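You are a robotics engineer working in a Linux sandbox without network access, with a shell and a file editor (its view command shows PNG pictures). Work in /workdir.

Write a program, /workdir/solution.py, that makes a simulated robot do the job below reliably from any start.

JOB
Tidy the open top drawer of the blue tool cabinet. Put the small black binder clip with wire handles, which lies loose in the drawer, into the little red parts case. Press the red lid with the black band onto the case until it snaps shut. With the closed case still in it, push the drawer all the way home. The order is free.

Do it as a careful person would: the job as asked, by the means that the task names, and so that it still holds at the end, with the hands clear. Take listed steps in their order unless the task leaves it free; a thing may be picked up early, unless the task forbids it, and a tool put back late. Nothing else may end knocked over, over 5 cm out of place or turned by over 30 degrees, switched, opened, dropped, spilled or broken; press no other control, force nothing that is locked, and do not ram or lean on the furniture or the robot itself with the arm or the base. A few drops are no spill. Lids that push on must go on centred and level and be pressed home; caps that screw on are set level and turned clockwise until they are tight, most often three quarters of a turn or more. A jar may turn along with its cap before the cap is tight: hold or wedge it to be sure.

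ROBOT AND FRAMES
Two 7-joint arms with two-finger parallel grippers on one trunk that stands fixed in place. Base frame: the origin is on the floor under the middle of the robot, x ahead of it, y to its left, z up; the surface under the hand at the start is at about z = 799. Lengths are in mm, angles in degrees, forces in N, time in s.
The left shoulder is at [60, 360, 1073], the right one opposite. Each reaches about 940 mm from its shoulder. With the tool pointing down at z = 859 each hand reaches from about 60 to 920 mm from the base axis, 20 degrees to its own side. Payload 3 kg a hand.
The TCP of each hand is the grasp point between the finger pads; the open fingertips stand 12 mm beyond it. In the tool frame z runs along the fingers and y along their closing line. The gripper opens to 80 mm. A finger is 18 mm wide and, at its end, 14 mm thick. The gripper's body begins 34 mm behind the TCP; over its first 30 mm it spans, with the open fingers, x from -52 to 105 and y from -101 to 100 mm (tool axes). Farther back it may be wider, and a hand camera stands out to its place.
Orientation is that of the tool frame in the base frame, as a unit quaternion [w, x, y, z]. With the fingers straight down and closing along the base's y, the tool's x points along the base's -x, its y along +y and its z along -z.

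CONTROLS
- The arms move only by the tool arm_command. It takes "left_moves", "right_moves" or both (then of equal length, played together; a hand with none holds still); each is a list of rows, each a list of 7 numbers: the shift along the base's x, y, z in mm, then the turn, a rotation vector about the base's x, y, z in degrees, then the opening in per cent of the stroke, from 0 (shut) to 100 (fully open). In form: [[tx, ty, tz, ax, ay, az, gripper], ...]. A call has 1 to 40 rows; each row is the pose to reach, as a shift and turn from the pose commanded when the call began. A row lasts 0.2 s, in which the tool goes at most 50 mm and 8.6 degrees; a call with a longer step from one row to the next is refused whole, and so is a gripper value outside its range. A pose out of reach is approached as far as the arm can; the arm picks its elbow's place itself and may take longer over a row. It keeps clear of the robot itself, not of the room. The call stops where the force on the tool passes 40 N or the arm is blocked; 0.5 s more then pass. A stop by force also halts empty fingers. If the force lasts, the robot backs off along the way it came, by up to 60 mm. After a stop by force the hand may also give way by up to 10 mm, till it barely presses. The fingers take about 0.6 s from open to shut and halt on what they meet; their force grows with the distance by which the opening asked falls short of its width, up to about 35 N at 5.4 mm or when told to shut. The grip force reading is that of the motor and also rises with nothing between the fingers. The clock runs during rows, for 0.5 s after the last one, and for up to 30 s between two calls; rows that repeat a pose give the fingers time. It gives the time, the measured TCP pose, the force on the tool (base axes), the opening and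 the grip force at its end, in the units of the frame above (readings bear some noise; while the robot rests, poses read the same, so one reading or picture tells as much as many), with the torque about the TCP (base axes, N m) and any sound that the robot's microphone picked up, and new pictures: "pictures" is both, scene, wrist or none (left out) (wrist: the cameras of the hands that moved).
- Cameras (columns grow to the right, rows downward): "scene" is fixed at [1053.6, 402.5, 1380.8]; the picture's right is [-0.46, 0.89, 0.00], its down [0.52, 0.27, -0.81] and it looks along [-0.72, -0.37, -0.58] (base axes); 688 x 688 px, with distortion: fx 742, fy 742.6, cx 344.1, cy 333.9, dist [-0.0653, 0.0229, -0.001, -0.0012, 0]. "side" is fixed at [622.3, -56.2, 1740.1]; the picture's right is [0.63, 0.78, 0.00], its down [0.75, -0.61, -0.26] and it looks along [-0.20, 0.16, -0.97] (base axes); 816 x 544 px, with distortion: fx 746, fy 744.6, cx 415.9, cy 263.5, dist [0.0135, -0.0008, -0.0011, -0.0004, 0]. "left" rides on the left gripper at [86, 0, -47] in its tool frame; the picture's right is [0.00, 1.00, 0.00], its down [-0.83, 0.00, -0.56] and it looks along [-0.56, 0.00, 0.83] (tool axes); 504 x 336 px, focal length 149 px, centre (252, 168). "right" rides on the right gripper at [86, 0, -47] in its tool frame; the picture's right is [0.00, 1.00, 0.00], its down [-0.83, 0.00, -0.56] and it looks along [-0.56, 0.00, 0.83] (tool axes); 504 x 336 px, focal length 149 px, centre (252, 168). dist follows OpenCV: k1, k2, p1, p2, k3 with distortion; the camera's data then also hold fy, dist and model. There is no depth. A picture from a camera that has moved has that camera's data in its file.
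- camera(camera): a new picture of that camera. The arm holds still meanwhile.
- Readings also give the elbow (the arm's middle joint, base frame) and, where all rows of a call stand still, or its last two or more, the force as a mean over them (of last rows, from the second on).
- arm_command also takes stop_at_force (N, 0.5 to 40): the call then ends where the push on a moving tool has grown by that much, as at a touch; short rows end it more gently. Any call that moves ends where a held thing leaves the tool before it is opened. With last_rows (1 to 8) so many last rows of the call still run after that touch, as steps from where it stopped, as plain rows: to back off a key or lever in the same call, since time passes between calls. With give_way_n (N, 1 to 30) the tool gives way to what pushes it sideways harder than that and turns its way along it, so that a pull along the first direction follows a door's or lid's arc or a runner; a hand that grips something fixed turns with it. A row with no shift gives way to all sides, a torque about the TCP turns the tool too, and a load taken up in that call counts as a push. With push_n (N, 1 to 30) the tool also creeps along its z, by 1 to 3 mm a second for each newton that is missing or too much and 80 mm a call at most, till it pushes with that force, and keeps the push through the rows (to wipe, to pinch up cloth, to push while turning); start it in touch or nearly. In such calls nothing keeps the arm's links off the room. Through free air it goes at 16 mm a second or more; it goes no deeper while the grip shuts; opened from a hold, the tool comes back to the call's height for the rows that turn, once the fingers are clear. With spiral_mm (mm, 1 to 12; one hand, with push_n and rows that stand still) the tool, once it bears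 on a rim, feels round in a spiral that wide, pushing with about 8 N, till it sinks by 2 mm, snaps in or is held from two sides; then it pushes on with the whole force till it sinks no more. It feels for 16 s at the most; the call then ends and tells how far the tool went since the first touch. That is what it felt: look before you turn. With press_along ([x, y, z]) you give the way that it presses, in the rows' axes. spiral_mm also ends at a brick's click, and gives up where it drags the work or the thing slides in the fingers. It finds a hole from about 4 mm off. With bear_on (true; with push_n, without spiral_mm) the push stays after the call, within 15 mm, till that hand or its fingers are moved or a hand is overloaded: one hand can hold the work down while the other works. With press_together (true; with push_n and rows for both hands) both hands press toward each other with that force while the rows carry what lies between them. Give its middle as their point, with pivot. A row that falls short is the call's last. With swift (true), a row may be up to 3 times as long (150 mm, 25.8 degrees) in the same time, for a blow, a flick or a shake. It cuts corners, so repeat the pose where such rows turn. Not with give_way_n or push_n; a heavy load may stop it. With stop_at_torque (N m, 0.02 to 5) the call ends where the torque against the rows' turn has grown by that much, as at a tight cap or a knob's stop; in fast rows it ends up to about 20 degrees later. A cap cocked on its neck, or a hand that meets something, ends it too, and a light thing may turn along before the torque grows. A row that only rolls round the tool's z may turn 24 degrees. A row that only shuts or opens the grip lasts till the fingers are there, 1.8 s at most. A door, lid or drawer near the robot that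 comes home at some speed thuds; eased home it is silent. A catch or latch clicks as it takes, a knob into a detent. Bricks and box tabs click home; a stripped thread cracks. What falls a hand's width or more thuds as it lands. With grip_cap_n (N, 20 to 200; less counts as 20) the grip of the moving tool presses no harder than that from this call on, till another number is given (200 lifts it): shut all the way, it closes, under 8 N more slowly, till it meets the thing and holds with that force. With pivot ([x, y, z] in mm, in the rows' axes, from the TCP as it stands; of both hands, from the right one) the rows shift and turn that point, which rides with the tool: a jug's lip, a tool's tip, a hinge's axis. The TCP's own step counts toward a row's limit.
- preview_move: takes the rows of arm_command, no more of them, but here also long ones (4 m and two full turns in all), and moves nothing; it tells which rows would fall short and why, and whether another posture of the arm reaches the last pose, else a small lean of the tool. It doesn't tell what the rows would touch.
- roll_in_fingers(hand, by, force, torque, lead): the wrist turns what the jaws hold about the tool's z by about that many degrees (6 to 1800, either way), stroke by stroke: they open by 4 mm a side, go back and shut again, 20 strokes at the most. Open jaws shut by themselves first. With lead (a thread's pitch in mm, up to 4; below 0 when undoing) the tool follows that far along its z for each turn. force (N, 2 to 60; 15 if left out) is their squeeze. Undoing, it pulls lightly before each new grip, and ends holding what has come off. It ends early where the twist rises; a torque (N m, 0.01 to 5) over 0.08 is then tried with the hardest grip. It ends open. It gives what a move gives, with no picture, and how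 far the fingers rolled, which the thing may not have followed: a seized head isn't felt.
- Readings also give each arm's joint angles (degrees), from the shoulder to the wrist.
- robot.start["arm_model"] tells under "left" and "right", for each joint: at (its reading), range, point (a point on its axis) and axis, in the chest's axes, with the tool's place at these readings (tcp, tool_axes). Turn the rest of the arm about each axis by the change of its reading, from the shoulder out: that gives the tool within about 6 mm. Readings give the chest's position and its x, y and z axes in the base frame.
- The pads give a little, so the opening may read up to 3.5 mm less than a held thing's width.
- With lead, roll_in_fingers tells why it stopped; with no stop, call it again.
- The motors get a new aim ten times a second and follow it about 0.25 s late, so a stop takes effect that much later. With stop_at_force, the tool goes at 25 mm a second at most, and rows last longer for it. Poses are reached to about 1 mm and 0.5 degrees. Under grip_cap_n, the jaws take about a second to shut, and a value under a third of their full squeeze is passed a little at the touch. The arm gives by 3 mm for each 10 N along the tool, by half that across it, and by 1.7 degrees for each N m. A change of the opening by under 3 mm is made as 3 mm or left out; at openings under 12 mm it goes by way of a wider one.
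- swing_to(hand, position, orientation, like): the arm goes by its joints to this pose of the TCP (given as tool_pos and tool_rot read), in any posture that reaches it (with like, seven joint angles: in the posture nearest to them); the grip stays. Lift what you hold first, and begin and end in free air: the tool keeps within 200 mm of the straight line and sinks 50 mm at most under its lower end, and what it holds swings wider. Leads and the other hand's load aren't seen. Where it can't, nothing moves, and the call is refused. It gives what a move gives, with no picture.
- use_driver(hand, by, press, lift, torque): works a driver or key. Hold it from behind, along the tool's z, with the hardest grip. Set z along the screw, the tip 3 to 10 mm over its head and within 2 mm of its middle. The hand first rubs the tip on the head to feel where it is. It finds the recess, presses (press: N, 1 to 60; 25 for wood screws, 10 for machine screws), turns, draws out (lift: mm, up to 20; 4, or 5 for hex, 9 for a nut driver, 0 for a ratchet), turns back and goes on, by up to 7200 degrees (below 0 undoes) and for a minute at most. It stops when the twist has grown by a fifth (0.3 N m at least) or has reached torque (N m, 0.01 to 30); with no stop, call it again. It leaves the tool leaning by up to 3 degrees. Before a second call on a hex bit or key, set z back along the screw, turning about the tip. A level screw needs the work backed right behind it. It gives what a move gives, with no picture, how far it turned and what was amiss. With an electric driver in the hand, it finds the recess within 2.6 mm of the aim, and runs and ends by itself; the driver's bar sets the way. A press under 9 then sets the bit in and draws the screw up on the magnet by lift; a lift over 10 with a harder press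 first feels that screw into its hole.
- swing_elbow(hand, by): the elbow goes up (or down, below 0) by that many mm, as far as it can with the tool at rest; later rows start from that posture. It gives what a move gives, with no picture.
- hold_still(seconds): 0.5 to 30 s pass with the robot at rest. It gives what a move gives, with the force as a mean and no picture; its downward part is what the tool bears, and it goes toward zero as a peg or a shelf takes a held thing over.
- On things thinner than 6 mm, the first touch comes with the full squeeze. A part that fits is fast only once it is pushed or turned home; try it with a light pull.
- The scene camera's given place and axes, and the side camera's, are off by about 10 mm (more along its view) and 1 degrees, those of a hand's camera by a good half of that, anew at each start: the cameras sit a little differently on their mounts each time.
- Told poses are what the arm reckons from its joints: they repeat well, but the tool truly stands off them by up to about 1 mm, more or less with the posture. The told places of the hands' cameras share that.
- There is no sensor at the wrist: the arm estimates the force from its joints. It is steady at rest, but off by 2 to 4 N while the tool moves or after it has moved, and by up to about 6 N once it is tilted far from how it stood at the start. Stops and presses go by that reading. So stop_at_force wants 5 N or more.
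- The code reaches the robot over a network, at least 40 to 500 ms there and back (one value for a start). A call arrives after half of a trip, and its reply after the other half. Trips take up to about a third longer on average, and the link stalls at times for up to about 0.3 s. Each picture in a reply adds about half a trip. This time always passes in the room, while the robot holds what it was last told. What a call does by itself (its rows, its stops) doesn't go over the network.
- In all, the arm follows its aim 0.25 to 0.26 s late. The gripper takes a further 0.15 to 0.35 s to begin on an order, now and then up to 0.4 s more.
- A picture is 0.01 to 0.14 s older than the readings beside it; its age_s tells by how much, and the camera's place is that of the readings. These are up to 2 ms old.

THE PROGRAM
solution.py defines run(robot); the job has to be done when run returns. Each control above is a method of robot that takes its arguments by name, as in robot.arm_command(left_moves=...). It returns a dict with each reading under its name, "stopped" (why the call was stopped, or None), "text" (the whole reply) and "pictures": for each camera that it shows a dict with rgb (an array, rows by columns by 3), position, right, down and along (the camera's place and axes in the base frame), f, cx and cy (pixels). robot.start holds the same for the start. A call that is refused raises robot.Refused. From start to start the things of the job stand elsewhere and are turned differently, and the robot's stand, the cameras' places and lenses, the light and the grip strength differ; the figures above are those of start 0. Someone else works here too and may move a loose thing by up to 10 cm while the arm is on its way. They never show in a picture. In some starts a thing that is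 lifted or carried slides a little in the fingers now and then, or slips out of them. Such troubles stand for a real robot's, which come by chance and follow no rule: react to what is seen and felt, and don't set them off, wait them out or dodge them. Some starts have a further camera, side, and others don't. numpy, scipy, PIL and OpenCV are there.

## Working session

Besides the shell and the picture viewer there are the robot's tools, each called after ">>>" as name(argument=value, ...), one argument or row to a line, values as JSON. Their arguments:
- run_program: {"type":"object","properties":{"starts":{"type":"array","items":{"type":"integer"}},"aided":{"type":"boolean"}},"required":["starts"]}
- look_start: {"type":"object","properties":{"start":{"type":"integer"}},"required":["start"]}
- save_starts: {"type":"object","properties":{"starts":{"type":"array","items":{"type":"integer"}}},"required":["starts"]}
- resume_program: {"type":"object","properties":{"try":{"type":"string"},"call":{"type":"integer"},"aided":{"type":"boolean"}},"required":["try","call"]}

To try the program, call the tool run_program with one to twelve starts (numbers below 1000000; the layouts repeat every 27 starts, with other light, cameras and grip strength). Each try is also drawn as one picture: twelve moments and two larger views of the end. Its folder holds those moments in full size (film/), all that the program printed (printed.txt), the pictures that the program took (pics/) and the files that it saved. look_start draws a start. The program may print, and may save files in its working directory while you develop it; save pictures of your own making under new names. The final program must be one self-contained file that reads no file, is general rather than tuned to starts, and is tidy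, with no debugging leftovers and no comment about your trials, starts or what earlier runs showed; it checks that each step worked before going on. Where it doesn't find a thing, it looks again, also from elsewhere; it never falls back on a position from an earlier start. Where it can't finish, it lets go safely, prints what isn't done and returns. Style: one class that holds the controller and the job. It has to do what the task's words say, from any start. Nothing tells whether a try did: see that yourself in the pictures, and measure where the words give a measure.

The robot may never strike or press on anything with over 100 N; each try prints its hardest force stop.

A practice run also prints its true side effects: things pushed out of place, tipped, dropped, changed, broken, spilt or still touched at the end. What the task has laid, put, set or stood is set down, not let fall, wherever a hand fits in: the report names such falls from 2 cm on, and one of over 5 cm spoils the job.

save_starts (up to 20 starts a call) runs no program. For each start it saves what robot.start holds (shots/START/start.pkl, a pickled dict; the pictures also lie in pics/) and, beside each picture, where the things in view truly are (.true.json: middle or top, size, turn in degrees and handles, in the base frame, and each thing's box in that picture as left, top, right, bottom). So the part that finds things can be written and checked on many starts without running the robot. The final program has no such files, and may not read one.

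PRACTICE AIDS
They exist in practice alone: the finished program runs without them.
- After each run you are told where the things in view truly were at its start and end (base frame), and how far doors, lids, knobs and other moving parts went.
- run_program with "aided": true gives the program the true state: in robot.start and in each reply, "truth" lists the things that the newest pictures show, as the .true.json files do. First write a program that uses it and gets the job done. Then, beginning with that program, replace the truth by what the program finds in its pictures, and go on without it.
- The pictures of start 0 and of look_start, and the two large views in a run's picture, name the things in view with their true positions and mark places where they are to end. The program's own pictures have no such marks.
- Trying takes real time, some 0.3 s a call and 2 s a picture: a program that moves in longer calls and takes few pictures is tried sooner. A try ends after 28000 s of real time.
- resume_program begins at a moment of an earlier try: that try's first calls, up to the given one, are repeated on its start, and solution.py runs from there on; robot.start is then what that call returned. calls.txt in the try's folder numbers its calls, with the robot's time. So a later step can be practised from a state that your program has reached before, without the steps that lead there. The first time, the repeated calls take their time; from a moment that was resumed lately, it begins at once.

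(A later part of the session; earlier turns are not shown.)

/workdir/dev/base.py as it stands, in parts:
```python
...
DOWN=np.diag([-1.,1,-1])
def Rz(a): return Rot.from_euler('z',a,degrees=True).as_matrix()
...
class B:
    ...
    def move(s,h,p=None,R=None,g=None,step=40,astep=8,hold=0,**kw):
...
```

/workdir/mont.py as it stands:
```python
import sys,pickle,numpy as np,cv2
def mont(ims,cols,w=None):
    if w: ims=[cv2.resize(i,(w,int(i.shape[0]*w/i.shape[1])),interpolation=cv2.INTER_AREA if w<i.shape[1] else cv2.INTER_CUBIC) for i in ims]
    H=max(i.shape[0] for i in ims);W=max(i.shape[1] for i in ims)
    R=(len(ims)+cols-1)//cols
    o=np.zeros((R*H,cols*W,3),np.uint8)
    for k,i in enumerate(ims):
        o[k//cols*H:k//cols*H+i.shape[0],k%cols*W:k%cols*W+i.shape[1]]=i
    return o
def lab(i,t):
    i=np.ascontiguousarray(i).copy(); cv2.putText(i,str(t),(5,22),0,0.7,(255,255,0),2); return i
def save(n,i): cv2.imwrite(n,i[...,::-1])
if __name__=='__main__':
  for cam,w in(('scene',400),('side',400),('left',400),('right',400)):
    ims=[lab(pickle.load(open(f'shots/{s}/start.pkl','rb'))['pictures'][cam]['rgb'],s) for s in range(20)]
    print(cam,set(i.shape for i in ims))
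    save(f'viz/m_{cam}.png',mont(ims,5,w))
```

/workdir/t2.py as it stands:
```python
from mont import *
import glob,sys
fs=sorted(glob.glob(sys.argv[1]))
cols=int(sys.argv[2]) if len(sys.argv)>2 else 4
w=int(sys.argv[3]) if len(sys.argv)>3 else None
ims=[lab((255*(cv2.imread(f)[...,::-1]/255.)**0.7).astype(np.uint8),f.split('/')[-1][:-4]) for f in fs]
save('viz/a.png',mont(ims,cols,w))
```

View /workdir/viz/a.png

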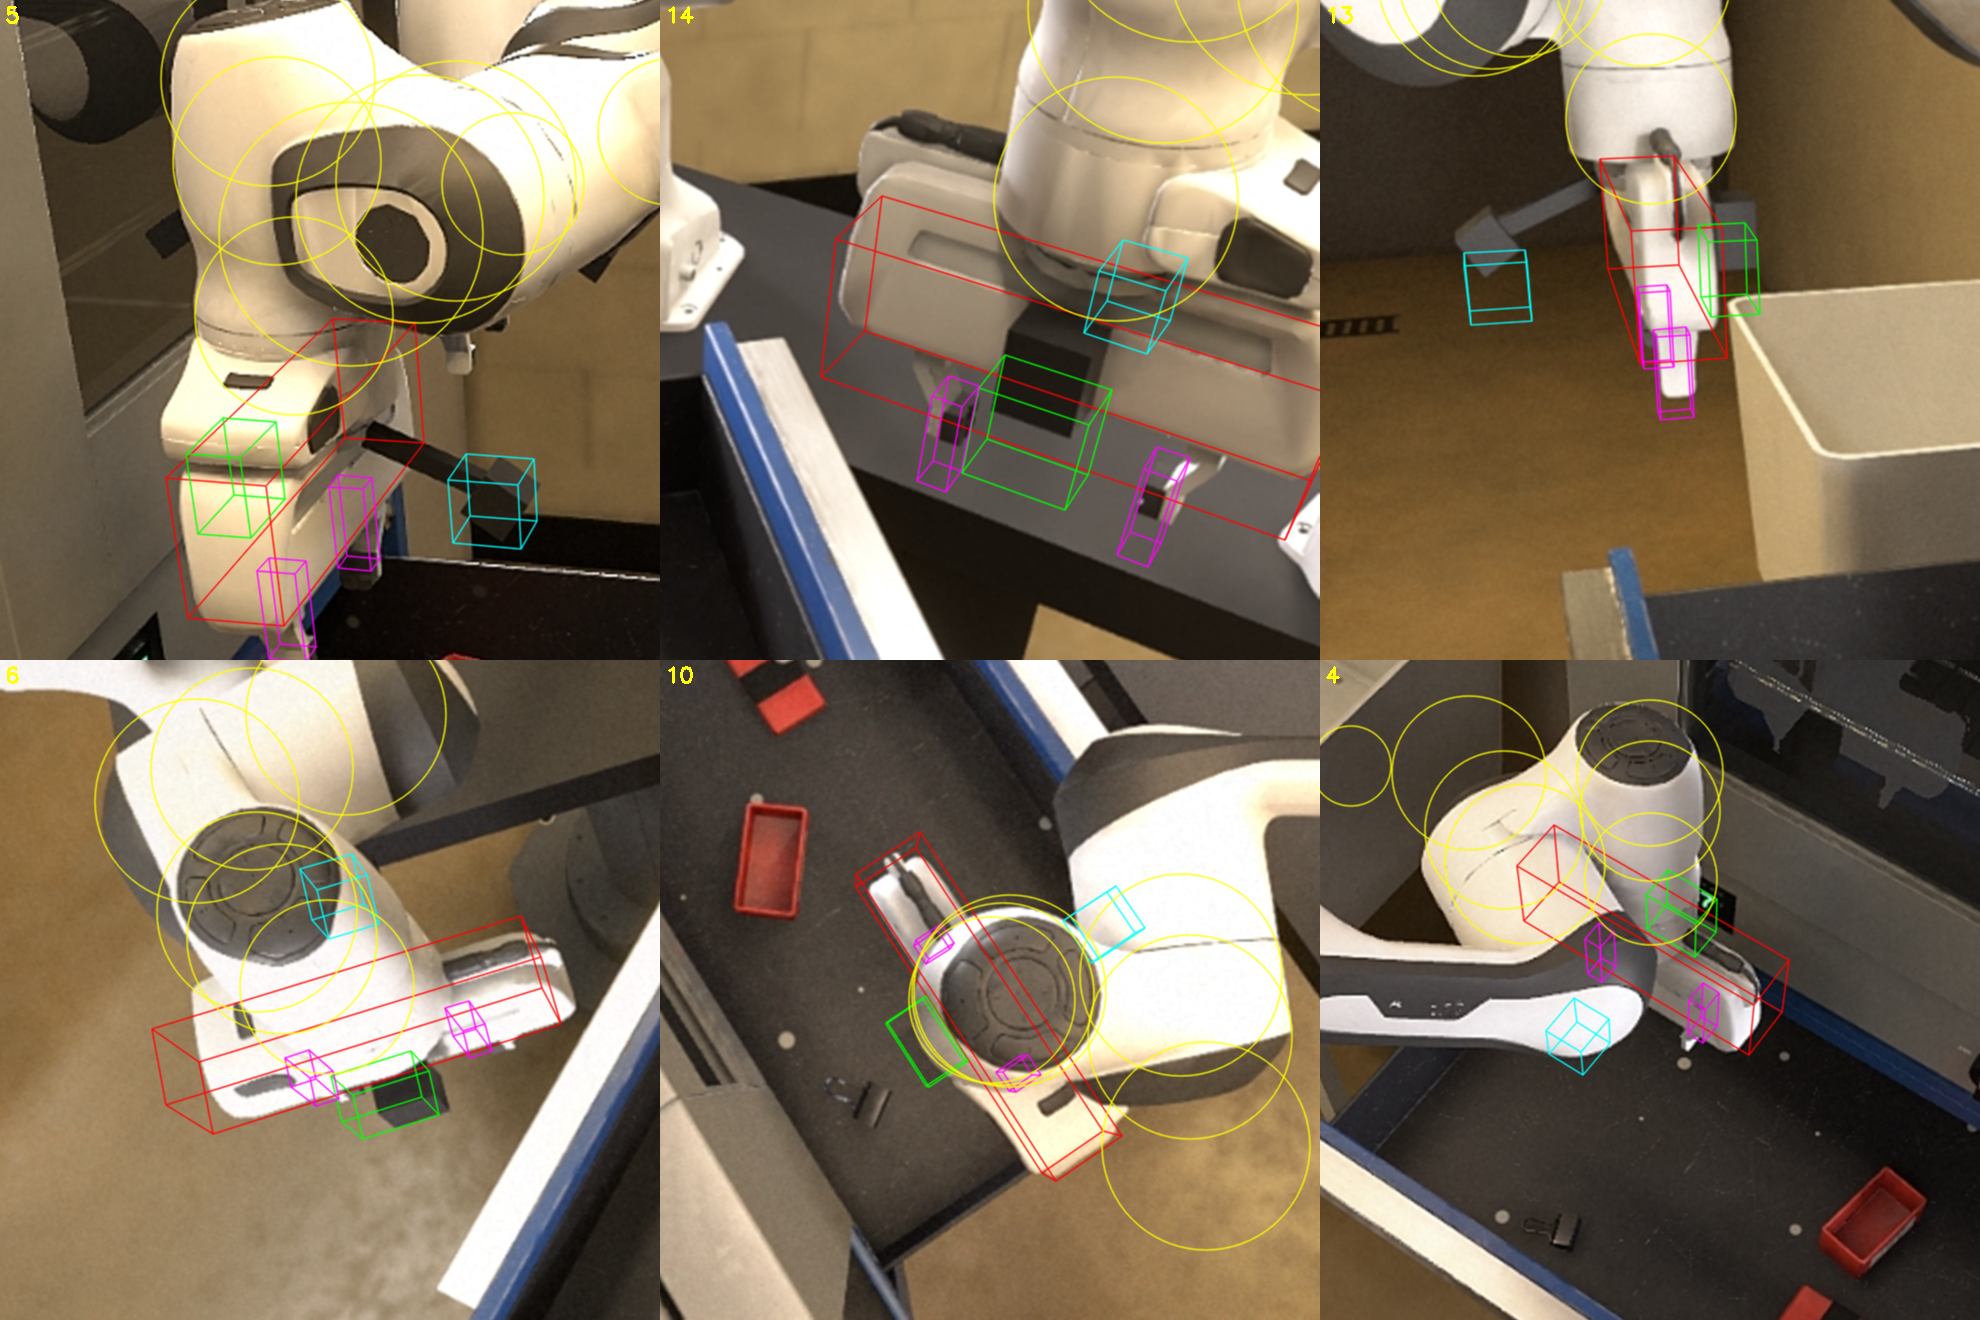

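```bash
cd /workdir
cat > solution.py <<'E'
import sys; sys.path.insert(0,'/workdir/dev')
from base import *
def run(robot):
    b=B(robot); h='left'
    d=b.T['top tool cabinet drawer']; o=np.array([*d['centre'][:2],0]); u=-np.array(d['axis']); u/=np.linalg.norm(u)
    b.move('right',[300,-450,1150])
    def show(n): print('   ',{k:v for k,v in b.T[n].items() if k in('centre','yaw','tilt','foot_top_z','size','now')})
    def near(y,ref,per=180): return ref+(y-ref+per/2)%per-per/2
    C='binder clip';K='red fuse case';L='fuse case lid'
    def clipg():
        c=b.T[C]; y=c['yaw']; return np.array(c['centre'])+Rz(y)@[0,-17,0], near(y+90,0)
    p,y=clipg(); b.move(h,[*p[:2],1000],Rz(y)@DOWN,70,pictures='wrist')
    p,y=clipg(); b.move(h,[*p[:2],860],Rz(y)@DOWN,70,pictures='wrist')
    p,y=clipg(); b.move(h,[*p[:2],840],Rz(y)@DOWN,70,pictures='wrist')
    b.move(h,[*p[:2],815],pictures='wrist',stop_at_force=8)
    r=b.move(h,g=0,hold=3,pictures='wrist'); print(r['text']); show(C)
    b.move(h,[*p[:2],880],pictures='both'); show(C)
    k=b.T[K]; y=near(k['yaw'],y)
    b.move(h,[*k['centre'][:2],900],Rz(y)@DOWN,pictures='wrist'); show(C); show(K)
    k=b.T[K]; y=near(k['yaw'],y)
    off=np.array(b.T[C]['centre'])-b.p[h]; print(off)
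    p=np.array(k['centre'])-off
    b.move(h,[*p[:2],870],Rz(y)@DOWN,pictures='wrist'); show(C); show(K)
    b.move(h,[*p[:2],852],pictures='both',stop_at_force=8); show(C); show(K)
    r=b.move(h,g=52,hold=3,pictures='wrist'); print(r['text']); show(C)
    b.move(h,[*p[:2],900],pictures='wrist'); show(C)
    l=b.T[L]; y=near(l['yaw'],-45)
    b.move(h,[*l['centre'][:2],900],Rz(y)@DOWN,100,pictures='wrist'); show(L)
    l=b.T[L]; y=near(l['yaw'],-45)
    b.move(h,[*l['centre'][:2],840],Rz(y)@DOWN,100,pictures='wrist'); show(L)
    b.move(h,[*l['centre'][:2],816],pictures='wrist',stop_at_force=8); show(L)
    r=b.move(h,g=0,hold=3,pictures='wrist'); print(r['text']); show(L)
    b.move(h,[*l['centre'][:2],890],pictures='both'); show(L)
    k=b.T[K]; y=near(k['yaw'],y)
    b.move(h,[*k['centre'][:2],890],Rz(y)@DOWN,pictures='wrist'); show(L); show(K)
    off=np.array(b.T[L]['centre'])-b.p[h]; print(off)
    p=np.array(b.T[K]['centre'])-off
    b.move(h,[*p[:2],862],pictures='both'); show(L); show(K)
    for z in range(858,832,-2):
        r=b.move(h,[*p[:2],z],pictures='wrist',hold=2); show(L); print([ (k,v) for k,v in r.items() if 'sound' in k or 'heard' in k])
        if r['stopped']: print(r['text']); break
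    print(r['text'])
    b.move(h,g=100,hold=3,pictures='wrist'); show(L)
    b.move(h,[*p[:2],900],pictures='both'); show(L); show(K); show(C)
    b.move(h,[*p[:2],1000])
    yaw=np.degrees(np.arctan2(u[1],u[0]))
    b.move(h,o-190*u+[0,0,1000],Rz(yaw)@DOWN,0)
    b.move(h,o-190*u+[0,0,915],pictures='both',stop_at_force=8)
    b.move(h,o-140*u+[0,0,915],pictures='both',stop_at_force=6); show('top tool cabinet drawer')
    b.move(h,o+100*u+[0,0,915],pictures='both',step=15); show('top tool cabinet drawer')
E
```

```text
(no output)
```

>>> run_program(
  starts=[6],
  aided=true,
)

```text
start 6: the program ran to its end; ended at 61 s after 38 calls; force stops 2, the hardest at 42 N; side effects: cabinet drawer5 is still touched; picture: runs/003_start6/film.png
truly, at the start (base frame, mm): binder clip middle [593.0, 95.0, 807.0], turned -133.0 degrees; red fuse case middle [471.0, 88.0, 819.0], turned 35.0 degrees; top tool cabinet drawer middle [531.0, 36.0, 841.0], slid to 330.0 (shut 0.0, open 375.0); lab oven door middle [686.0, 186.0, 1315.0], turned to 0.0 degrees (shut 0.0, open 110.0); lab oven heat dial middle [784.0, 63.0, 1032.0], turned to -0.0 degrees (shut 0.0, open 270.0); fuse case lid middle [658.0, -50.0, 806.0], turned 135.0 degrees
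truly, at the end (base frame, mm): binder clip middle [664.0, 274.0, 811.0], turned -50.0 degrees; red fuse case middle [659.0, 273.0, 819.0], turned 35.0 degrees; top tool cabinet drawer middle [716.0, 221.0, 841.0], slid to 67.8 (shut 0.0, open 375.0); fuse case lid middle [668.0, 277.0, 846.0], turned -145.0 degrees; lab oven heat dial middle [784.0, 63.0, 1032.0], turned to -0.0 degrees (shut 0.0, open 270.0); second tool cabinet drawer middle [764.0, 269.0, 694.0], slid to 0.0 (shut 0.0, open 375.0); lab oven door middle [686.0, 186.0, 1315.0], turned to 0.0 degrees (shut 0.0, open 110.0); third tool cabinet drawer middle [764.0, 269.0, 547.0], slid to 0.0 (shut 0.0, open 375.0)
truly, parts that move: top tool cabinet drawer slides from 0 (shut) to 375 (open) mm: 330 at the start, 67.8 to 341.4 on the way, 67.8 at the end; lab oven door turns from 0 (shut) to 110 (open) degrees: 0 at the start, 0 to 0 on the way, 0 at the end; lab oven heat dial turns from 0 (shut) to 270 (open) degrees: -0 at the start, -0 to -0 on the way, -0 at the end; second tool cabinet drawer slides from 0 (shut) to 375 (open) mm: 0 at the start, 0 to 0 on the way, 0 at the end; third tool cabinet drawer slides from 0 (shut) to 375 (open) mm: 0 at the start, 0 to 0 on the way, 0 at the end
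, 13.6, 1.7, 138.2, -2.1, 27.6, 70.8]
left_elbow: [190.0, 276.0, 1361.0]
right_tool_pos: [299.9, -449.7, 1149.7]
right_tool_rot: [0.0, 0.0, 1.0, 0.0]
right_contact_force: [-0.8, -0.4, 0.7]
right_mean force: [-0.03, -1.37, 0.11]
right_ft_torque: [0.14, -0.07, -0.06]
right_grip_width: 80.0
right_gripper_force: 0.0
right_joint angles: [-1.9, -59.2, -12.7, 152.8, -10.9, 85.8, -7.6]
right_elbow: [-171.0, -371.0, 1304.0]
left joints allow a turn about the tool's z of: [320.0, -50.0]
chest position: [-0.1, -0.0, 1073.0]
chest axes: [[1.0, 0.0, 0.0], [0.0, 1.0, 0.0], [0.0, 0.0, 1.0]]
stops so far: 2, the hardest at 42 N
stopped in row 3 (left hand): the force on the tool passed its limit at 42 N (the readings are from after the stop); the commanded pose is now the measured one
t 47.0 left to [475.2  84.  855.1] at [475.2, 84.0, 855.1] F [-0.6, -0.6, 2.3] w 80.0 q [31.9, 13.6, 1.7, 138.2, -2.1, 27.7, 70.8] stop None
    {'centre': [475.0, 83.0, 846.0], 'size': [92.0, 52.0, 14.0], 'yaw': -145.0, 'tilt': 0, 'foot_top_z': [839.0, 852.0]}
t 48.1 left to [472.  87. 900.] at [472.5, 87.7, 898.7] F [0.2, -0.2, 0.5] w 80.0 q [31.5, 7.0, 2.0, 138.8, -1.5, 33.6, 70.1] stop None
    {'centre': [475.0, 83.0, 846.0], 'size': [92.0, 52.0, 14.0], 'yaw': -145.0, 'tilt': 0, 'foot_top_z': [839.0, 852.0]}
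    {'centre': [466.0, 79.0, 819.0], 'size': [90.0, 50.0, 40.0], 'yaw': 35.0, 'tilt': 0, 'foot_top_z': [799.0, 839.0]}
    {'centre': [471.0, 80.0, 811.0], 'size': [32.0, 53.0, 17.0], 'yaw': -50.0, 'tilt': 0, 'foot_top_z': [803.0, 820.0]}
t 49.3 left to [ 472.   87. 1000.] at [472.4, 87.4, 999.0] F [0.6, -0.9, 0.8] w 80.0 q [31.1, -4.1, 2.5, 134.9, -0.5, 48.6, 69.4] stop None
t 51.1 left to [ 396.6  -98.4 1000. ] at [396.8, -98.3, 999.6] F [0.6, 0.9, 1.6] w 0.0 q [41.0, 8.3, 13.1, 119.3, -2.6, 52.7, 100.7] stop None
t 55.1 left to [396.6 -98.4 915. ] at [397.3, -98.6, 914.5] F [0.1, 0.1, 1.7] w 0.0 q [41.5, 16.1, 12.3, 122.8, -5.3, 41.5, 102.3] stop None
t 56.9 left to [432. -63. 915.] at [408.6, -87.4, 914.6] F [0.3, -0.8, 1.5] w 0.0 q [40.4, 15.7, 11.8, 123.3, -5.0, 41.3, 100.5] stop stopped in row 2 (left hand): the force on the tool changed by as much as was asked; the commanded pose now lies on the row's line, as far along as the tool got
    {'centre': [527.0, 32.0, 841.0], 'now': 335.8}
t 61.4 left to [601.7 106.7 915. ] at [600.1, 106.2, 914.4] F [-3.0, -2.7, 2.4] w 0.0 q [22.0, 19.8, 3.3, 116.7, -1.7, 43.6, 71.4] stop None
    {'centre': [716.0, 221.0, 841.0], 'now': 67.8}
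```

```bash
cd /workdir; grep -v -E '^(right_|chest|left_(elbow|joint|tool|ft))|joints allow' runs/003_start6/printed.txt | sed -e "s/'size': [^]]*\], //; s/ q \[[^]]*\]//" | cut -c1-200 | head -120; python3 t2.py 'runs/003_start6/pics/0[0-2]*left.png' 4
```

```text
t 2.4 right to [ 300. -450. 1150.] at [299.9, -449.6, 1149.6] F [1.4, -0.3, 0.0] w 80.0 stop None
t 4.2 left to [ 580.6  106.6 1000. ] at [580.0, 106.0, 1000.6] F [0.2, 0.9, 1.5] w 56.0 stop None
t 5.8 left to [580.6 106.6 860. ] at [580.6, 106.5, 860.0] F [1.0, 0.8, 0.9] w 56.0 stop None
t 6.6 left to [580.6 106.6 840. ] at [580.6, 107.0, 840.2] F [0.3, -0.3, 1.6] w 56.0 stop None
t 8.2 left to [580.6 106.6 815. ] at [580.6, 106.4, 815.2] F [-1.3, -0.1, 0.5] w 56.0 stop None
t 10.0 left to [580.6 106.6 815. ] at [580.3, 106.8, 814.7] F [-0.4, 0.3, 0.6] w 31.2 stop None
time: 10.0
left_contact_force: [-0.4, 0.3, 0.6]
left_mean force: [-0.48, 0.26, 0.54]
left_grip_width: 31.2
left_gripper_force: 42.2
    {'centre': [593.0, 95.0, 807.0], 'yaw': -133.0, 'tilt': 0, 'foot_top_z': [799.0, 816.0]}
t 11.0 left to [580.6 106.6 880. ] at [580.4, 106.8, 880.2] F [0.1, 0.8, 0.5] w 31.2 stop None
    {'centre': [592.0, 95.0, 873.0], 'yaw': -133.0, 'tilt': 0, 'foot_top_z': [864.0, 881.0]}
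t 13.7 left to [471.  88. 900.] at [471.2, 88.3, 900.4] F [1.0, 0.9, 1.4] w 31.2 stop None
    {'centre': [485.0, 97.0, 893.0], 'yaw': -55.0, 'tilt': 0, 'foot_top_z': [884.0, 901.0]}
    {'centre': [471.0, 88.0, 819.0], 'yaw': 35.0, 'tilt': 0, 'foot_top_z': [799.0, 839.0]}
[14.  9. -7.]
t 14.7 left to [457.  79. 870.] at [461.5, 81.4, 881.0] F [0.3, 1.1, 0.2] w 31.2 stop stopped in row 1 (left hand): the force on the tool passed its limit at 40 N (the readings are from after the stop
    {'centre': [475.0, 90.0, 874.0], 'yaw': -55.0, 'tilt': 0, 'foot_top_z': [865.0, 882.0]}
    {'centre': [471.0, 87.0, 819.0], 'yaw': 35.0, 'tilt': 0, 'foot_top_z': [799.0, 839.0]}
t 15.8 left to [457.  79. 852.] at [461.6, 81.6, 880.5] F [-0.7, 0.3, 1.1] w 31.2 stop stopped in row 1 (left hand): the force on the tool changed by as much as was asked; the commanded pose now lies 
    {'centre': [475.0, 90.0, 873.0], 'yaw': -56.0, 'tilt': 0, 'foot_top_z': [864.0, 882.0]}
    {'centre': [471.0, 87.0, 819.0], 'yaw': 35.0, 'tilt': 0, 'foot_top_z': [799.0, 839.0]}
t 17.7 left to [461.6  81.6 880.5] at [461.4, 81.4, 880.6] F [-0.9, 0.7, 2.5] w 41.2 stop None
time: 17.7
left_contact_force: [-0.9, 0.7, 2.5]
left_mean force: [-0.96, 0.87, 2.46]
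left_grip_width: 41.2
left_gripper_force: 0.1
stops so far: 1, the hardest at 40 N
    {'centre': [476.0, 89.0, 811.0], 'yaw': -50.0, 'tilt': 0, 'foot_top_z': [803.0, 820.0]}
t 18.5 left to [457.  79. 900.] at [457.4, 79.2, 898.8] F [-0.5, 0.9, 0.1] w 41.2 stop None
    {'centre': [476.0, 89.0, 811.0], 'yaw': -50.0, 'tilt': 0, 'foot_top_z': [803.0, 820.0]}
t 21.1 left to [657. -50. 900.] at [657.4, -49.6, 899.6] F [0.8, 0.1, 0.3] w 80.0 stop None
    {'centre': [657.0, -50.0, 806.0], 'yaw': 135.0, 'tilt': 0, 'foot_top_z': [799.0, 812.0]}
t 22.1 left to [657. -50. 840.] at [657.5, -50.2, 840.0] F [0.8, -0.4, 1.3] w 80.0 stop None
    {'centre': [657.0, -50.0, 806.0], 'yaw': 135.0, 'tilt': 0, 'foot_top_z': [799.0, 812.0]}
t 23.7 left to [657. -50. 816.] at [657.7, -49.8, 815.6] F [0.3, 1.0, 1.5] w 80.0 stop None
    {'centre': [657.0, -50.0, 806.0], 'yaw': 135.0, 'tilt': 0, 'foot_top_z': [799.0, 812.0]}
t 25.5 left to [657. -50. 816.] at [657.6, -49.8, 815.7] F [0.2, 1.1, 1.5] w 51.2 stop None
time: 25.5
left_contact_force: [0.2, 1.1, 1.5]
left_mean force: [0.27, 1.07, 1.5]
left_grip_width: 51.2
left_gripper_force: 42.0
stops so far: 1, the hardest at 40 N
    {'centre': [657.0, -50.0, 806.0], 'yaw': 135.0, 'tilt': 0, 'foot_top_z': [799.0, 812.0]}
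t 26.5 left to [657. -50. 890.] at [657.0, -49.5, 888.5] F [0.4, 0.1, 0.4] w 51.2 stop None
    {'centre': [656.0, -50.0, 878.0], 'yaw': 135.0, 'tilt': 0, 'foot_top_z': [872.0, 885.0]}
t 29.5 left to [471.  87. 890.] at [470.6, 87.5, 889.9] F [0.1, 0.0, 0.8] w 51.2 stop None
    {'centre': [470.0, 87.0, 880.0], 'yaw': -145.0, 'tilt': 0, 'foot_top_z': [873.0, 886.0]}
    {'centre': [471.0, 87.0, 819.0], 'yaw': 35.0, 'tilt': 0, 'foot_top_z': [799.0, 839.0]}
[ -1.   0. -10.]
t 30.3 left to [472.  87. 862.] at [472.7, 87.3, 862.6] F [2.0, 1.3, 5.3] w 51.2 stop None
    {'centre': [472.0, 86.0, 852.0], 'yaw': -145.0, 'tilt': 1, 'foot_top_z': [845.0, 860.0]}
    {'centre': [466.0, 83.0, 819.0], 'yaw': 35.0, 'tilt': 0, 'foot_top_z': [799.0, 839.0]}
t 31.6 left to [472.  87. 858.] at [472.6, 87.7, 857.5] F [3.0, 2.7, 1.5] w 51.2 stop None
    {'centre': [472.0, 87.0, 847.0], 'yaw': -145.0, 'tilt': 0, 'foot_top_z': [840.0, 854.0]}
[]
t 32.8 left to [472.  87. 856.] at [472.7, 87.3, 855.9] F [1.3, 2.1, 3.5] w 51.2 stop None
    {'centre': [472.0, 87.0, 846.0], 'yaw': -145.0, 'tilt': 0, 'foot_top_z': [839.0, 853.0]}
[]
t 34.0 left to [472.  87. 854.] at [472.9, 87.2, 855.6] F [1.3, 3.6, 6.7] w 51.2 stop None
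    {'centre': [472.0, 87.0, 845.0], 'yaw': -145.0, 'tilt': 0, 'foot_top_z': [839.0, 852.0]}
[]
t 35.2 left to [472.  87. 852.] at [473.0, 87.0, 855.6] F [0.2, 4.3, 11.0] w 51.2 stop None
    {'centre': [472.0, 86.0, 845.0], 'yaw': -145.0, 'tilt': 0, 'foot_top_z': [838.0, 852.0]}
[]
t 36.5 left to [472.  87. 850.] at [473.2, 86.9, 855.5] F [-0.8, 5.2, 15.4] w 51.2 stop None
    {'centre': [473.0, 86.0, 845.0], 'yaw': -145.0, 'tilt': 0, 'foot_top_z': [838.0, 852.0]}
[]
t 37.7 left to [472.  87. 848.] at [473.4, 86.7, 855.4] F [-0.7, 4.3, 19.5] w 51.2 stop None
    {'centre': [473.0, 86.0, 845.0], 'yaw': -145.0, 'tilt': 0, 'foot_top_z': [838.0, 852.0]}
[]
t 38.9 left to [472.  87. 846.] at [473.8, 85.9, 855.8] F [-0.2, 2.8, 23.0] w 51.2 stop None
    {'centre': [473.0, 85.0, 845.0], 'yaw': -145.0, 'tilt': 0, 'foot_top_z': [838.0, 852.0]}
[]
t 40.1 left to [472.  87. 844.] at [474.2, 85.4, 855.7] F [-2.2, 2.5, 27.0] w 51.2 stop None
    {'centre': [474.0, 85.0, 845.0], 'yaw': -145.0, 'tilt': 0, 'foot_top_z': [838.0, 852.0]}
[]
t 41.3 left to [472.  87. 842.] at [474.5, 85.2, 855.2] F [1.4, 3.7, 30.7] w 51.2 stop None
    {'centre': [474.0, 84.0, 845.0], 'yaw': -145.0, 'tilt': 0, 'foot_top_z': [838.0, 852.0]}
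[]
t 42.5 left to [472.  87. 840.] at [474.7, 84.8, 855.0] F [-1.9, 2.6, 33.7] w 51.2 stop None
    {'centre': [474.0, 84.0, 845.0], 'yaw': -145.0, 'tilt': 0, 'foot_top_z': [838.0, 852.0]}
[]
t 43.8 left to [472.  87. 838.] at [475.2, 84.5, 854.8] F [-0.4, 0.3, 36.1] w 51.2 stop None
    {'centre': [475.0, 84.0, 845.0], 'yaw': -145.0, 'tilt': 0, 'foot_top_z': [838.0, 852.0]}
[]
t 44.8 left to [472.  87. 836.] at [475.2, 84.0, 855.1] F [0.0, -1.4, 4.2] w 51.2 stop stopped in row 3 (left hand): the force on the tool passed its limit at 42 N (the readings are from after the sto
    {'centre': [475.0, 83.0, 846.0], 'yaw': -145.0, 'tilt': 0, 'foot_top_z': [839.0, 852.0]}
[]
time: 44.8
left_contact_force: [0.0, -1.4, 4.2]
left_mean force: [-2.73, 2.19, 41.49]
left_grip_width: 51.2
left_gripper_force: 42.3
stops so far: 2, the hardest at 42 N
stopped in row 3 (left hand): the force on the tool passed its limit at 42 N (the readings are from after the stop); the commanded pose is now the measured one
time: 44.8
left_contact_force: [0.0, -1.4, 4.2]
left_mean force: [-2.73, 2.19, 41.49]
left_grip_width: 51.2
left_gripper_force: 42.3
stops so far: 2, the hardest at 42 N
stopped in row 3 (left hand): the force on the tool passed its limit at 42 N (the readings are from after the stop); the commanded pose is now the measured one
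t 47.0 left to [475.2  84.  855.1] at [475.2, 84.0, 855.1] F [-0.6, -0.6, 2.3] w 80.0 stop None
    {'centre': [475.0, 83.0, 846.0], 'yaw': -145.0, 'tilt': 0, 'foot_top_z': [839.0, 852.0]}
t 48.1 left to [472.  87. 900.] at [472.5, 87.7, 898.7] F [0.2, -0.2, 0.5] w 80.0 stop None
    {'centre': [475.0, 83.0, 846.0], 'yaw': -145.0, 'tilt': 0, 'foot_top_z': [839.0, 852.0]}
    {'centre': [466.0, 79.0, 819.0], 'yaw': 35.0, 'tilt': 0, 'foot_top_z': [799.0, 839.0]}
    {'centre': [471.0, 80.0, 811.0], 'yaw': -50.0, 'tilt': 0, 'foot_top_z': [803.0, 820.0]}
t 49.3 left to [ 472.   87. 1000.] at [472.4, 87.4, 999.0] F [0.6, -0.9, 0.8] w 80.0 stop None
t 51.1 left to [ 396.6  -98.4 1000. ] at [396.8, -98.3, 999.6] F [0.6, 0.9, 1.6] w 0.0 stop None
t 55.1 left to [396.6 -98.4 915. ] at [397.3, -98.6, 914.5] F [0.1, 0.1, 1.7] w 0.0 stop None
t 56.9 left to [432. -63. 915.] at [408.6, -87.4, 914.6] F [0.3, -0.8, 1.5] w 0.0 stop stopped in row 2 (left hand): the force on the tool changed by as much as was asked; the commanded pose now lies 
    {'centre': [527.0, 32.0, 841.0], 'now': 335.8}
t 61.4 left to [601.7 106.7 915. ] at [600.1, 106.2, 914.4] F [-3.0, -2.7, 2.4] w 0.0 stop None
    {'centre': [716.0, 221.0, 841.0], 'now': 67.8}
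```

View /workdir/viz/a.png

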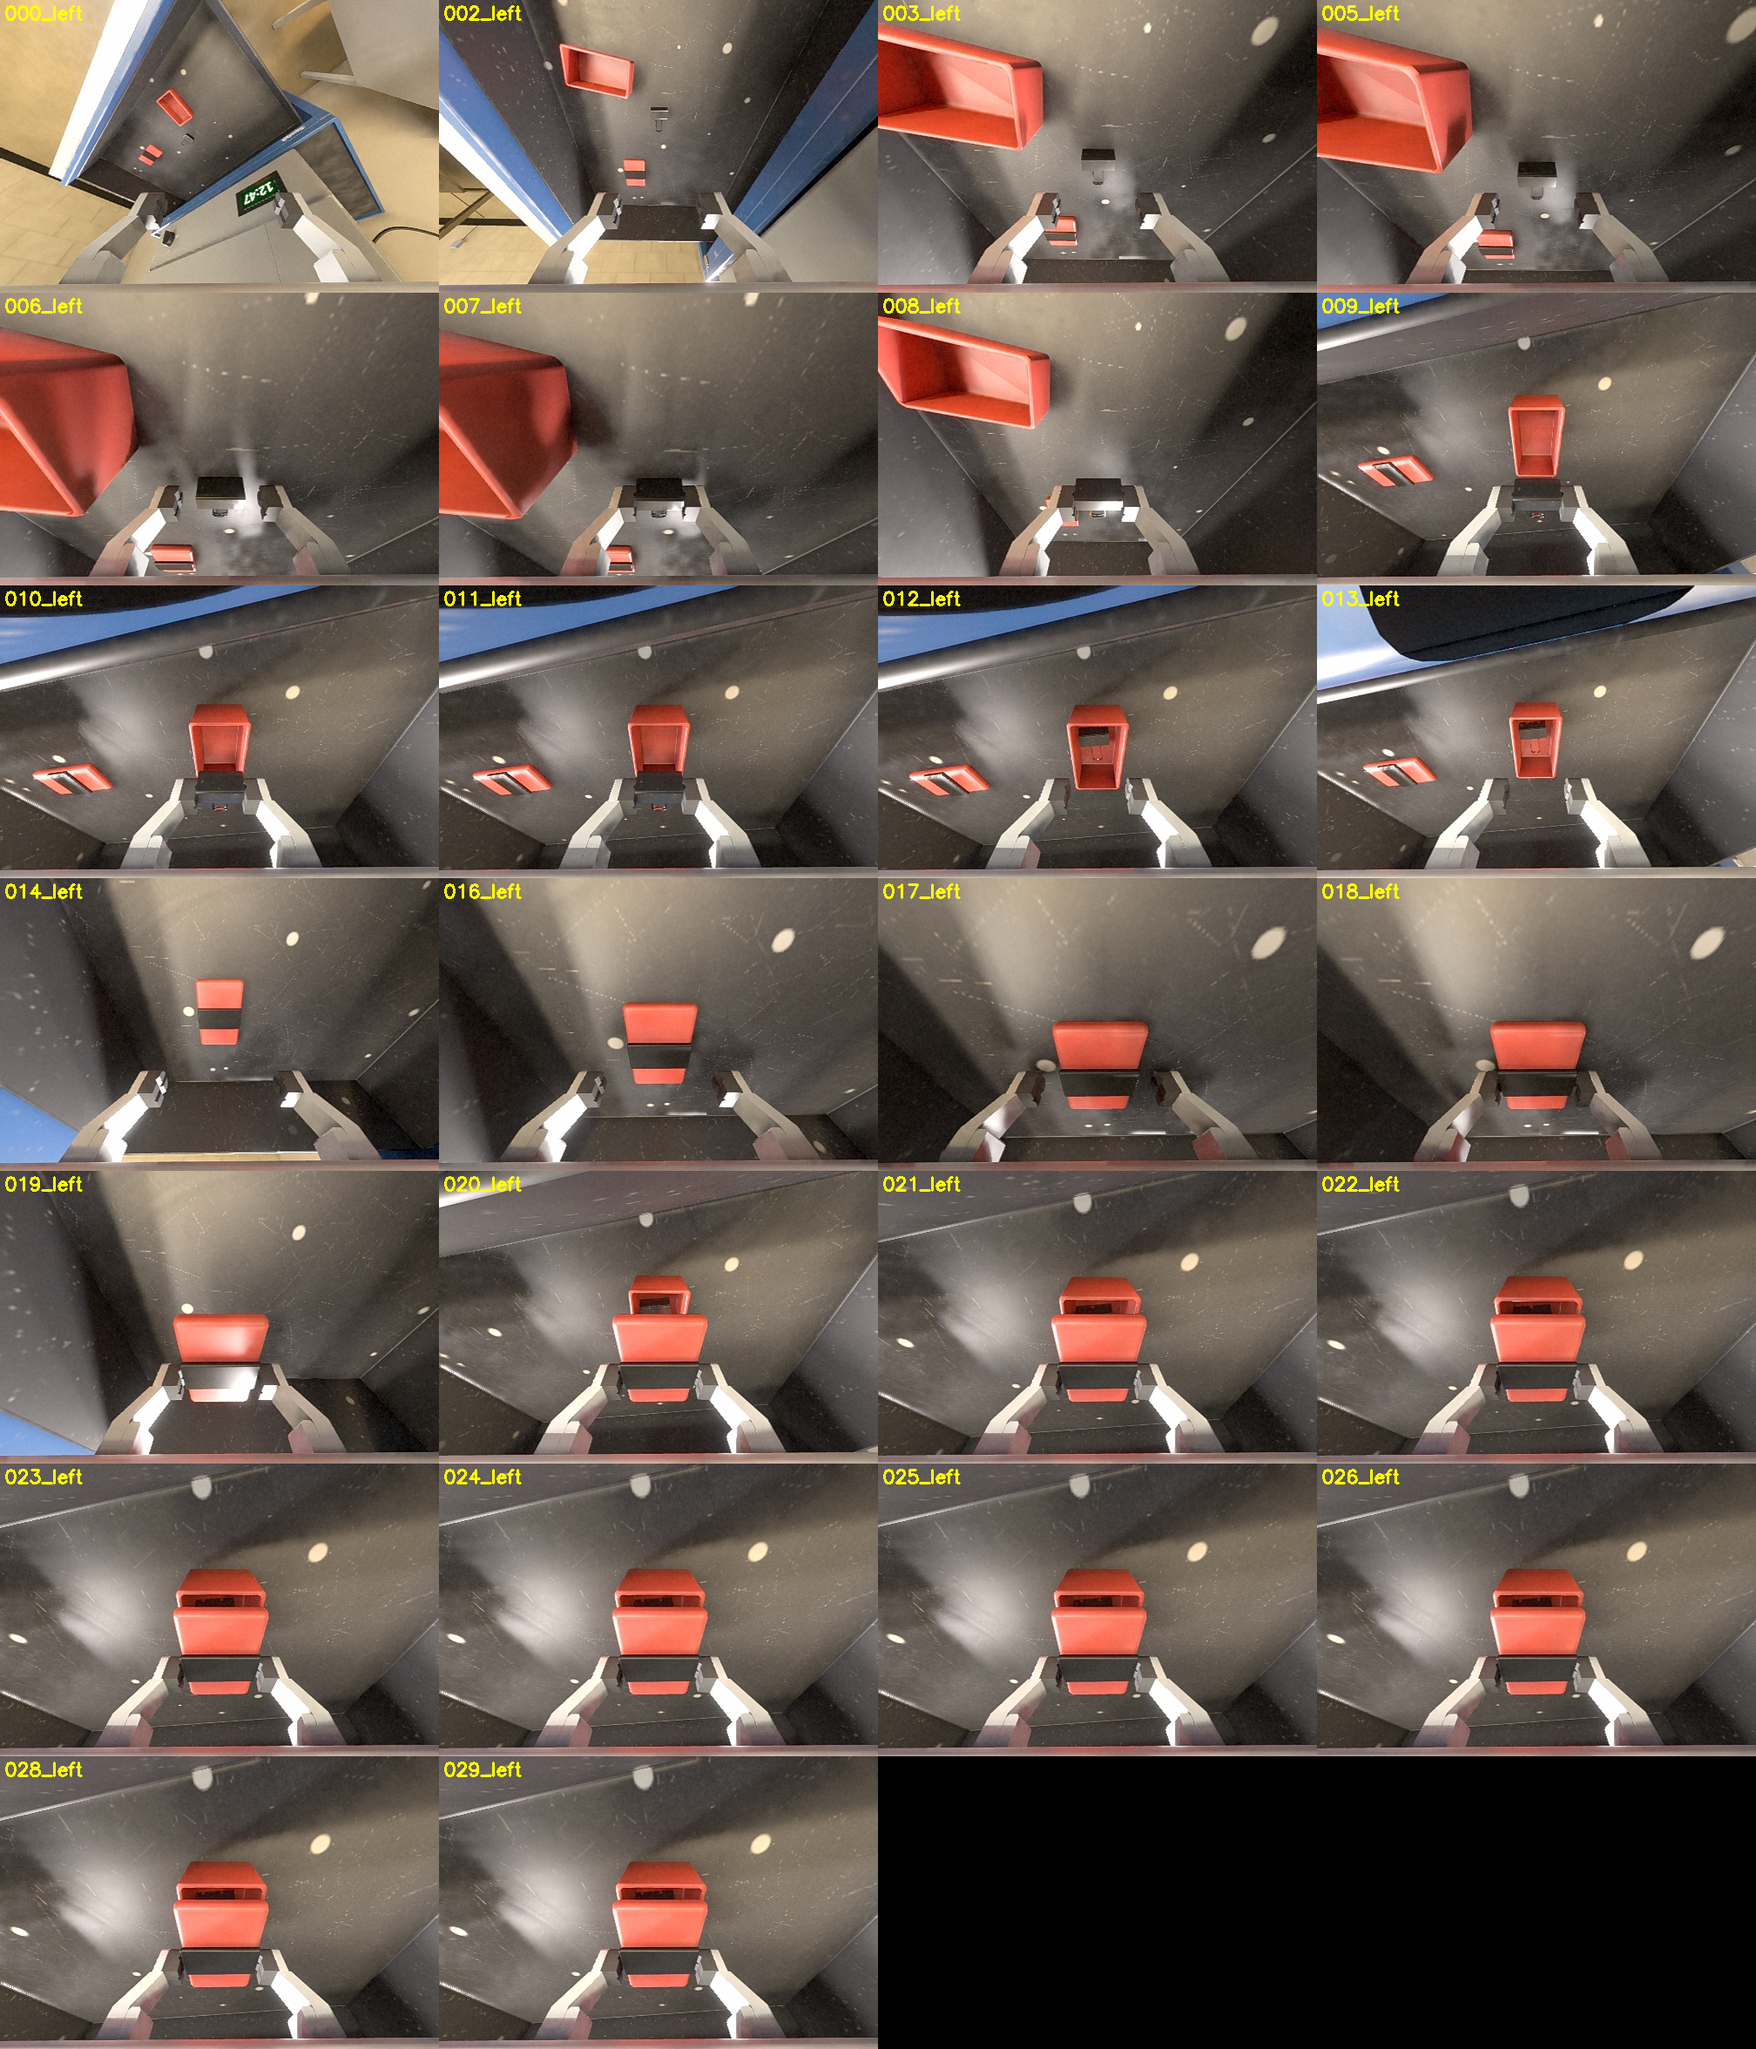

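```bash
cd /workdir
sed -i "s/        print('t',r\['time'\].*/        print('t',r['time'],h[0],'to',p.round(1),'at',r[h+'_tool_pos'],'F',r.get(h+'_mean force',r[h+'_contact_force']),'w',r[h+'_grip_width'],(r['stopped'] or '')[:70],[l for l in r['text'].split('\\\\n') if 'sound' in l or 'click' in l or 'heard' in l or 'thud' in l] or '')/" dev/base.py; grep -n "print" dev/base.py
cat > solution.py <<'E'
import sys; sys.path.insert(0,'/workdir/dev')
from base import *
def run(robot):
    b=B(robot); h='left'
    d=b.T['top tool cabinet drawer']; o=np.array([*d['centre'][:2],0]); u=-np.array(d['axis']); u/=np.linalg.norm(u)
    b.move('right',[300,-450,1150])
    def show(*ns): print('     ',*[(n[-4:],b.T[n]['centre'],b.T[n].get('yaw'),b.T[n].get('tilt'),b.T[n].get('foot_top_z')) for n in ns])
    def near(y,ref,per=180): return ref+(y-ref+per/2)%per-per/2
    C='binder clip';K='red fuse case';L='fuse case lid'
    def clipg():
        c=b.T[C]; y=c['yaw']; return np.array(c['centre'])+Rz(y)@[0,-19,0], near(y+90,0)
    p,y=clipg(); b.move(h,[*p[:2],1000],Rz(y)@DOWN,70)
    b.move(h,[*p[:2],818])
    r=b.move(h,g=0,hold=3); show(C)
    b.move(h,[*p[:2],900]); show(C)
    k=b.T[K]; y=near(k['yaw'],-120)
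    b.move(h,[*k['centre'][:2],950],Rz(y)@DOWN,pictures='wrist'); show(C,K)
    off=np.array(b.T[C]['centre'])-b.p[h]; print(off)
    p=np.array(k['centre'])-off
    b.move(h,[*p[:2],865],Rz(y)@DOWN,pictures='wrist'); show(C,K)
    b.move(h,[*p[:2],846],pictures='wrist',stop_at_force=6); show(C,K)
    b.move(h,b.p[h]+[0,0,2]); show(C,K)
    r=b.move(h,g=52,hold=3,pictures='wrist'); show(C,K)
    b.move(h,[*p[:2],950],pictures='wrist'); show(C)
    l=b.T[L]; y=near(l['yaw'],-45)
    b.move(h,[*l['centre'][:2],900],Rz(y)@DOWN,100,pictures='wrist'); show(L)
    b.move(h,[*l['centre'][:2],825]); show(L)
    b.move(h,[*l['centre'][:2],805],pictures='wrist',stop_at_force=6); show(L)
    b.move(h,[*l['centre'][:2],816]); show(L)
    r=b.move(h,g=0,hold=3,pictures='wrist'); show(L)
    b.move(h,[*l['centre'][:2],950]); show(L)
    k=b.T[K]; y=near(k['yaw'],-120)
    b.move(h,[*k['centre'][:2],950],Rz(y)@DOWN); show(L,K)
    b.move(h,[*k['centre'][:2],866],Rz(y)@DOWN,pictures='wrist',hold=2); show(L,K)
    off=np.array(b.T[L]['centre'])-b.p[h]; print(off)
    for dx,dy in((6,0),(4,0),(3,0),(0,4),(0,3),(2,0),(0,2),(0,0)):
        p=np.array(b.T[K]['centre'])-off+Rz(y)@[dx,dy,0]; print('OFFSET',dx,dy)
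        b.move(h,[*p[:2],862]); 
        b.move(h,[*p[:2],842],stop_at_force=5,step=2,pictures='wrist'); show(L,K)
        b.move(h,[*b.p[h][:2],864]); show(L,K)
    b.move(h,[*p[:2],856])
    for z in range(852,820,-3):
        r=b.move(h,[*p[:2],z],hold=2); show(L,K)
        if r['stopped']: print(r['text']); break
    b.move(h,g=100,hold=3,pictures='wrist'); show(L)
    b.move(h,[*p[:2],900],pictures='both'); show(L,K,C)
    b.move(h,[*p[:2],1000])
    yaw=np.degrees(np.arctan2(u[1],u[0]))
    b.move(h,o-190*u+[0,0,1000],Rz(yaw-45)@DOWN,0)
    b.move(h,o-190*u+[0,0,915],Rz(yaw)@DOWN)
    D='top tool cabinet drawer'
    for s in (-170,-160,-150,0,120,150,160,165,170,175,180):
        r=b.move(h,o+s*u+[0,0,915],step=15,hold=2); print(s,b.T[D]['now'])
    print(r['text'])
    b.move(h,o+100*u+[0,0,915],pictures='both')
E
```

```text
27:        print('t',r['time'],h[0],'to',p.round(1),'at',r[h+'_tool_pos'],'F',r.get(h+'_mean force',r[h+'_contact_force']),'w',r[h+'_grip_width'],(r['stopped'] or '')[:70],[l for l in r['text'].split('\n') if 'sound' in l or 'click' in l or 'heard' in l or 'thud' in l] or '')
```

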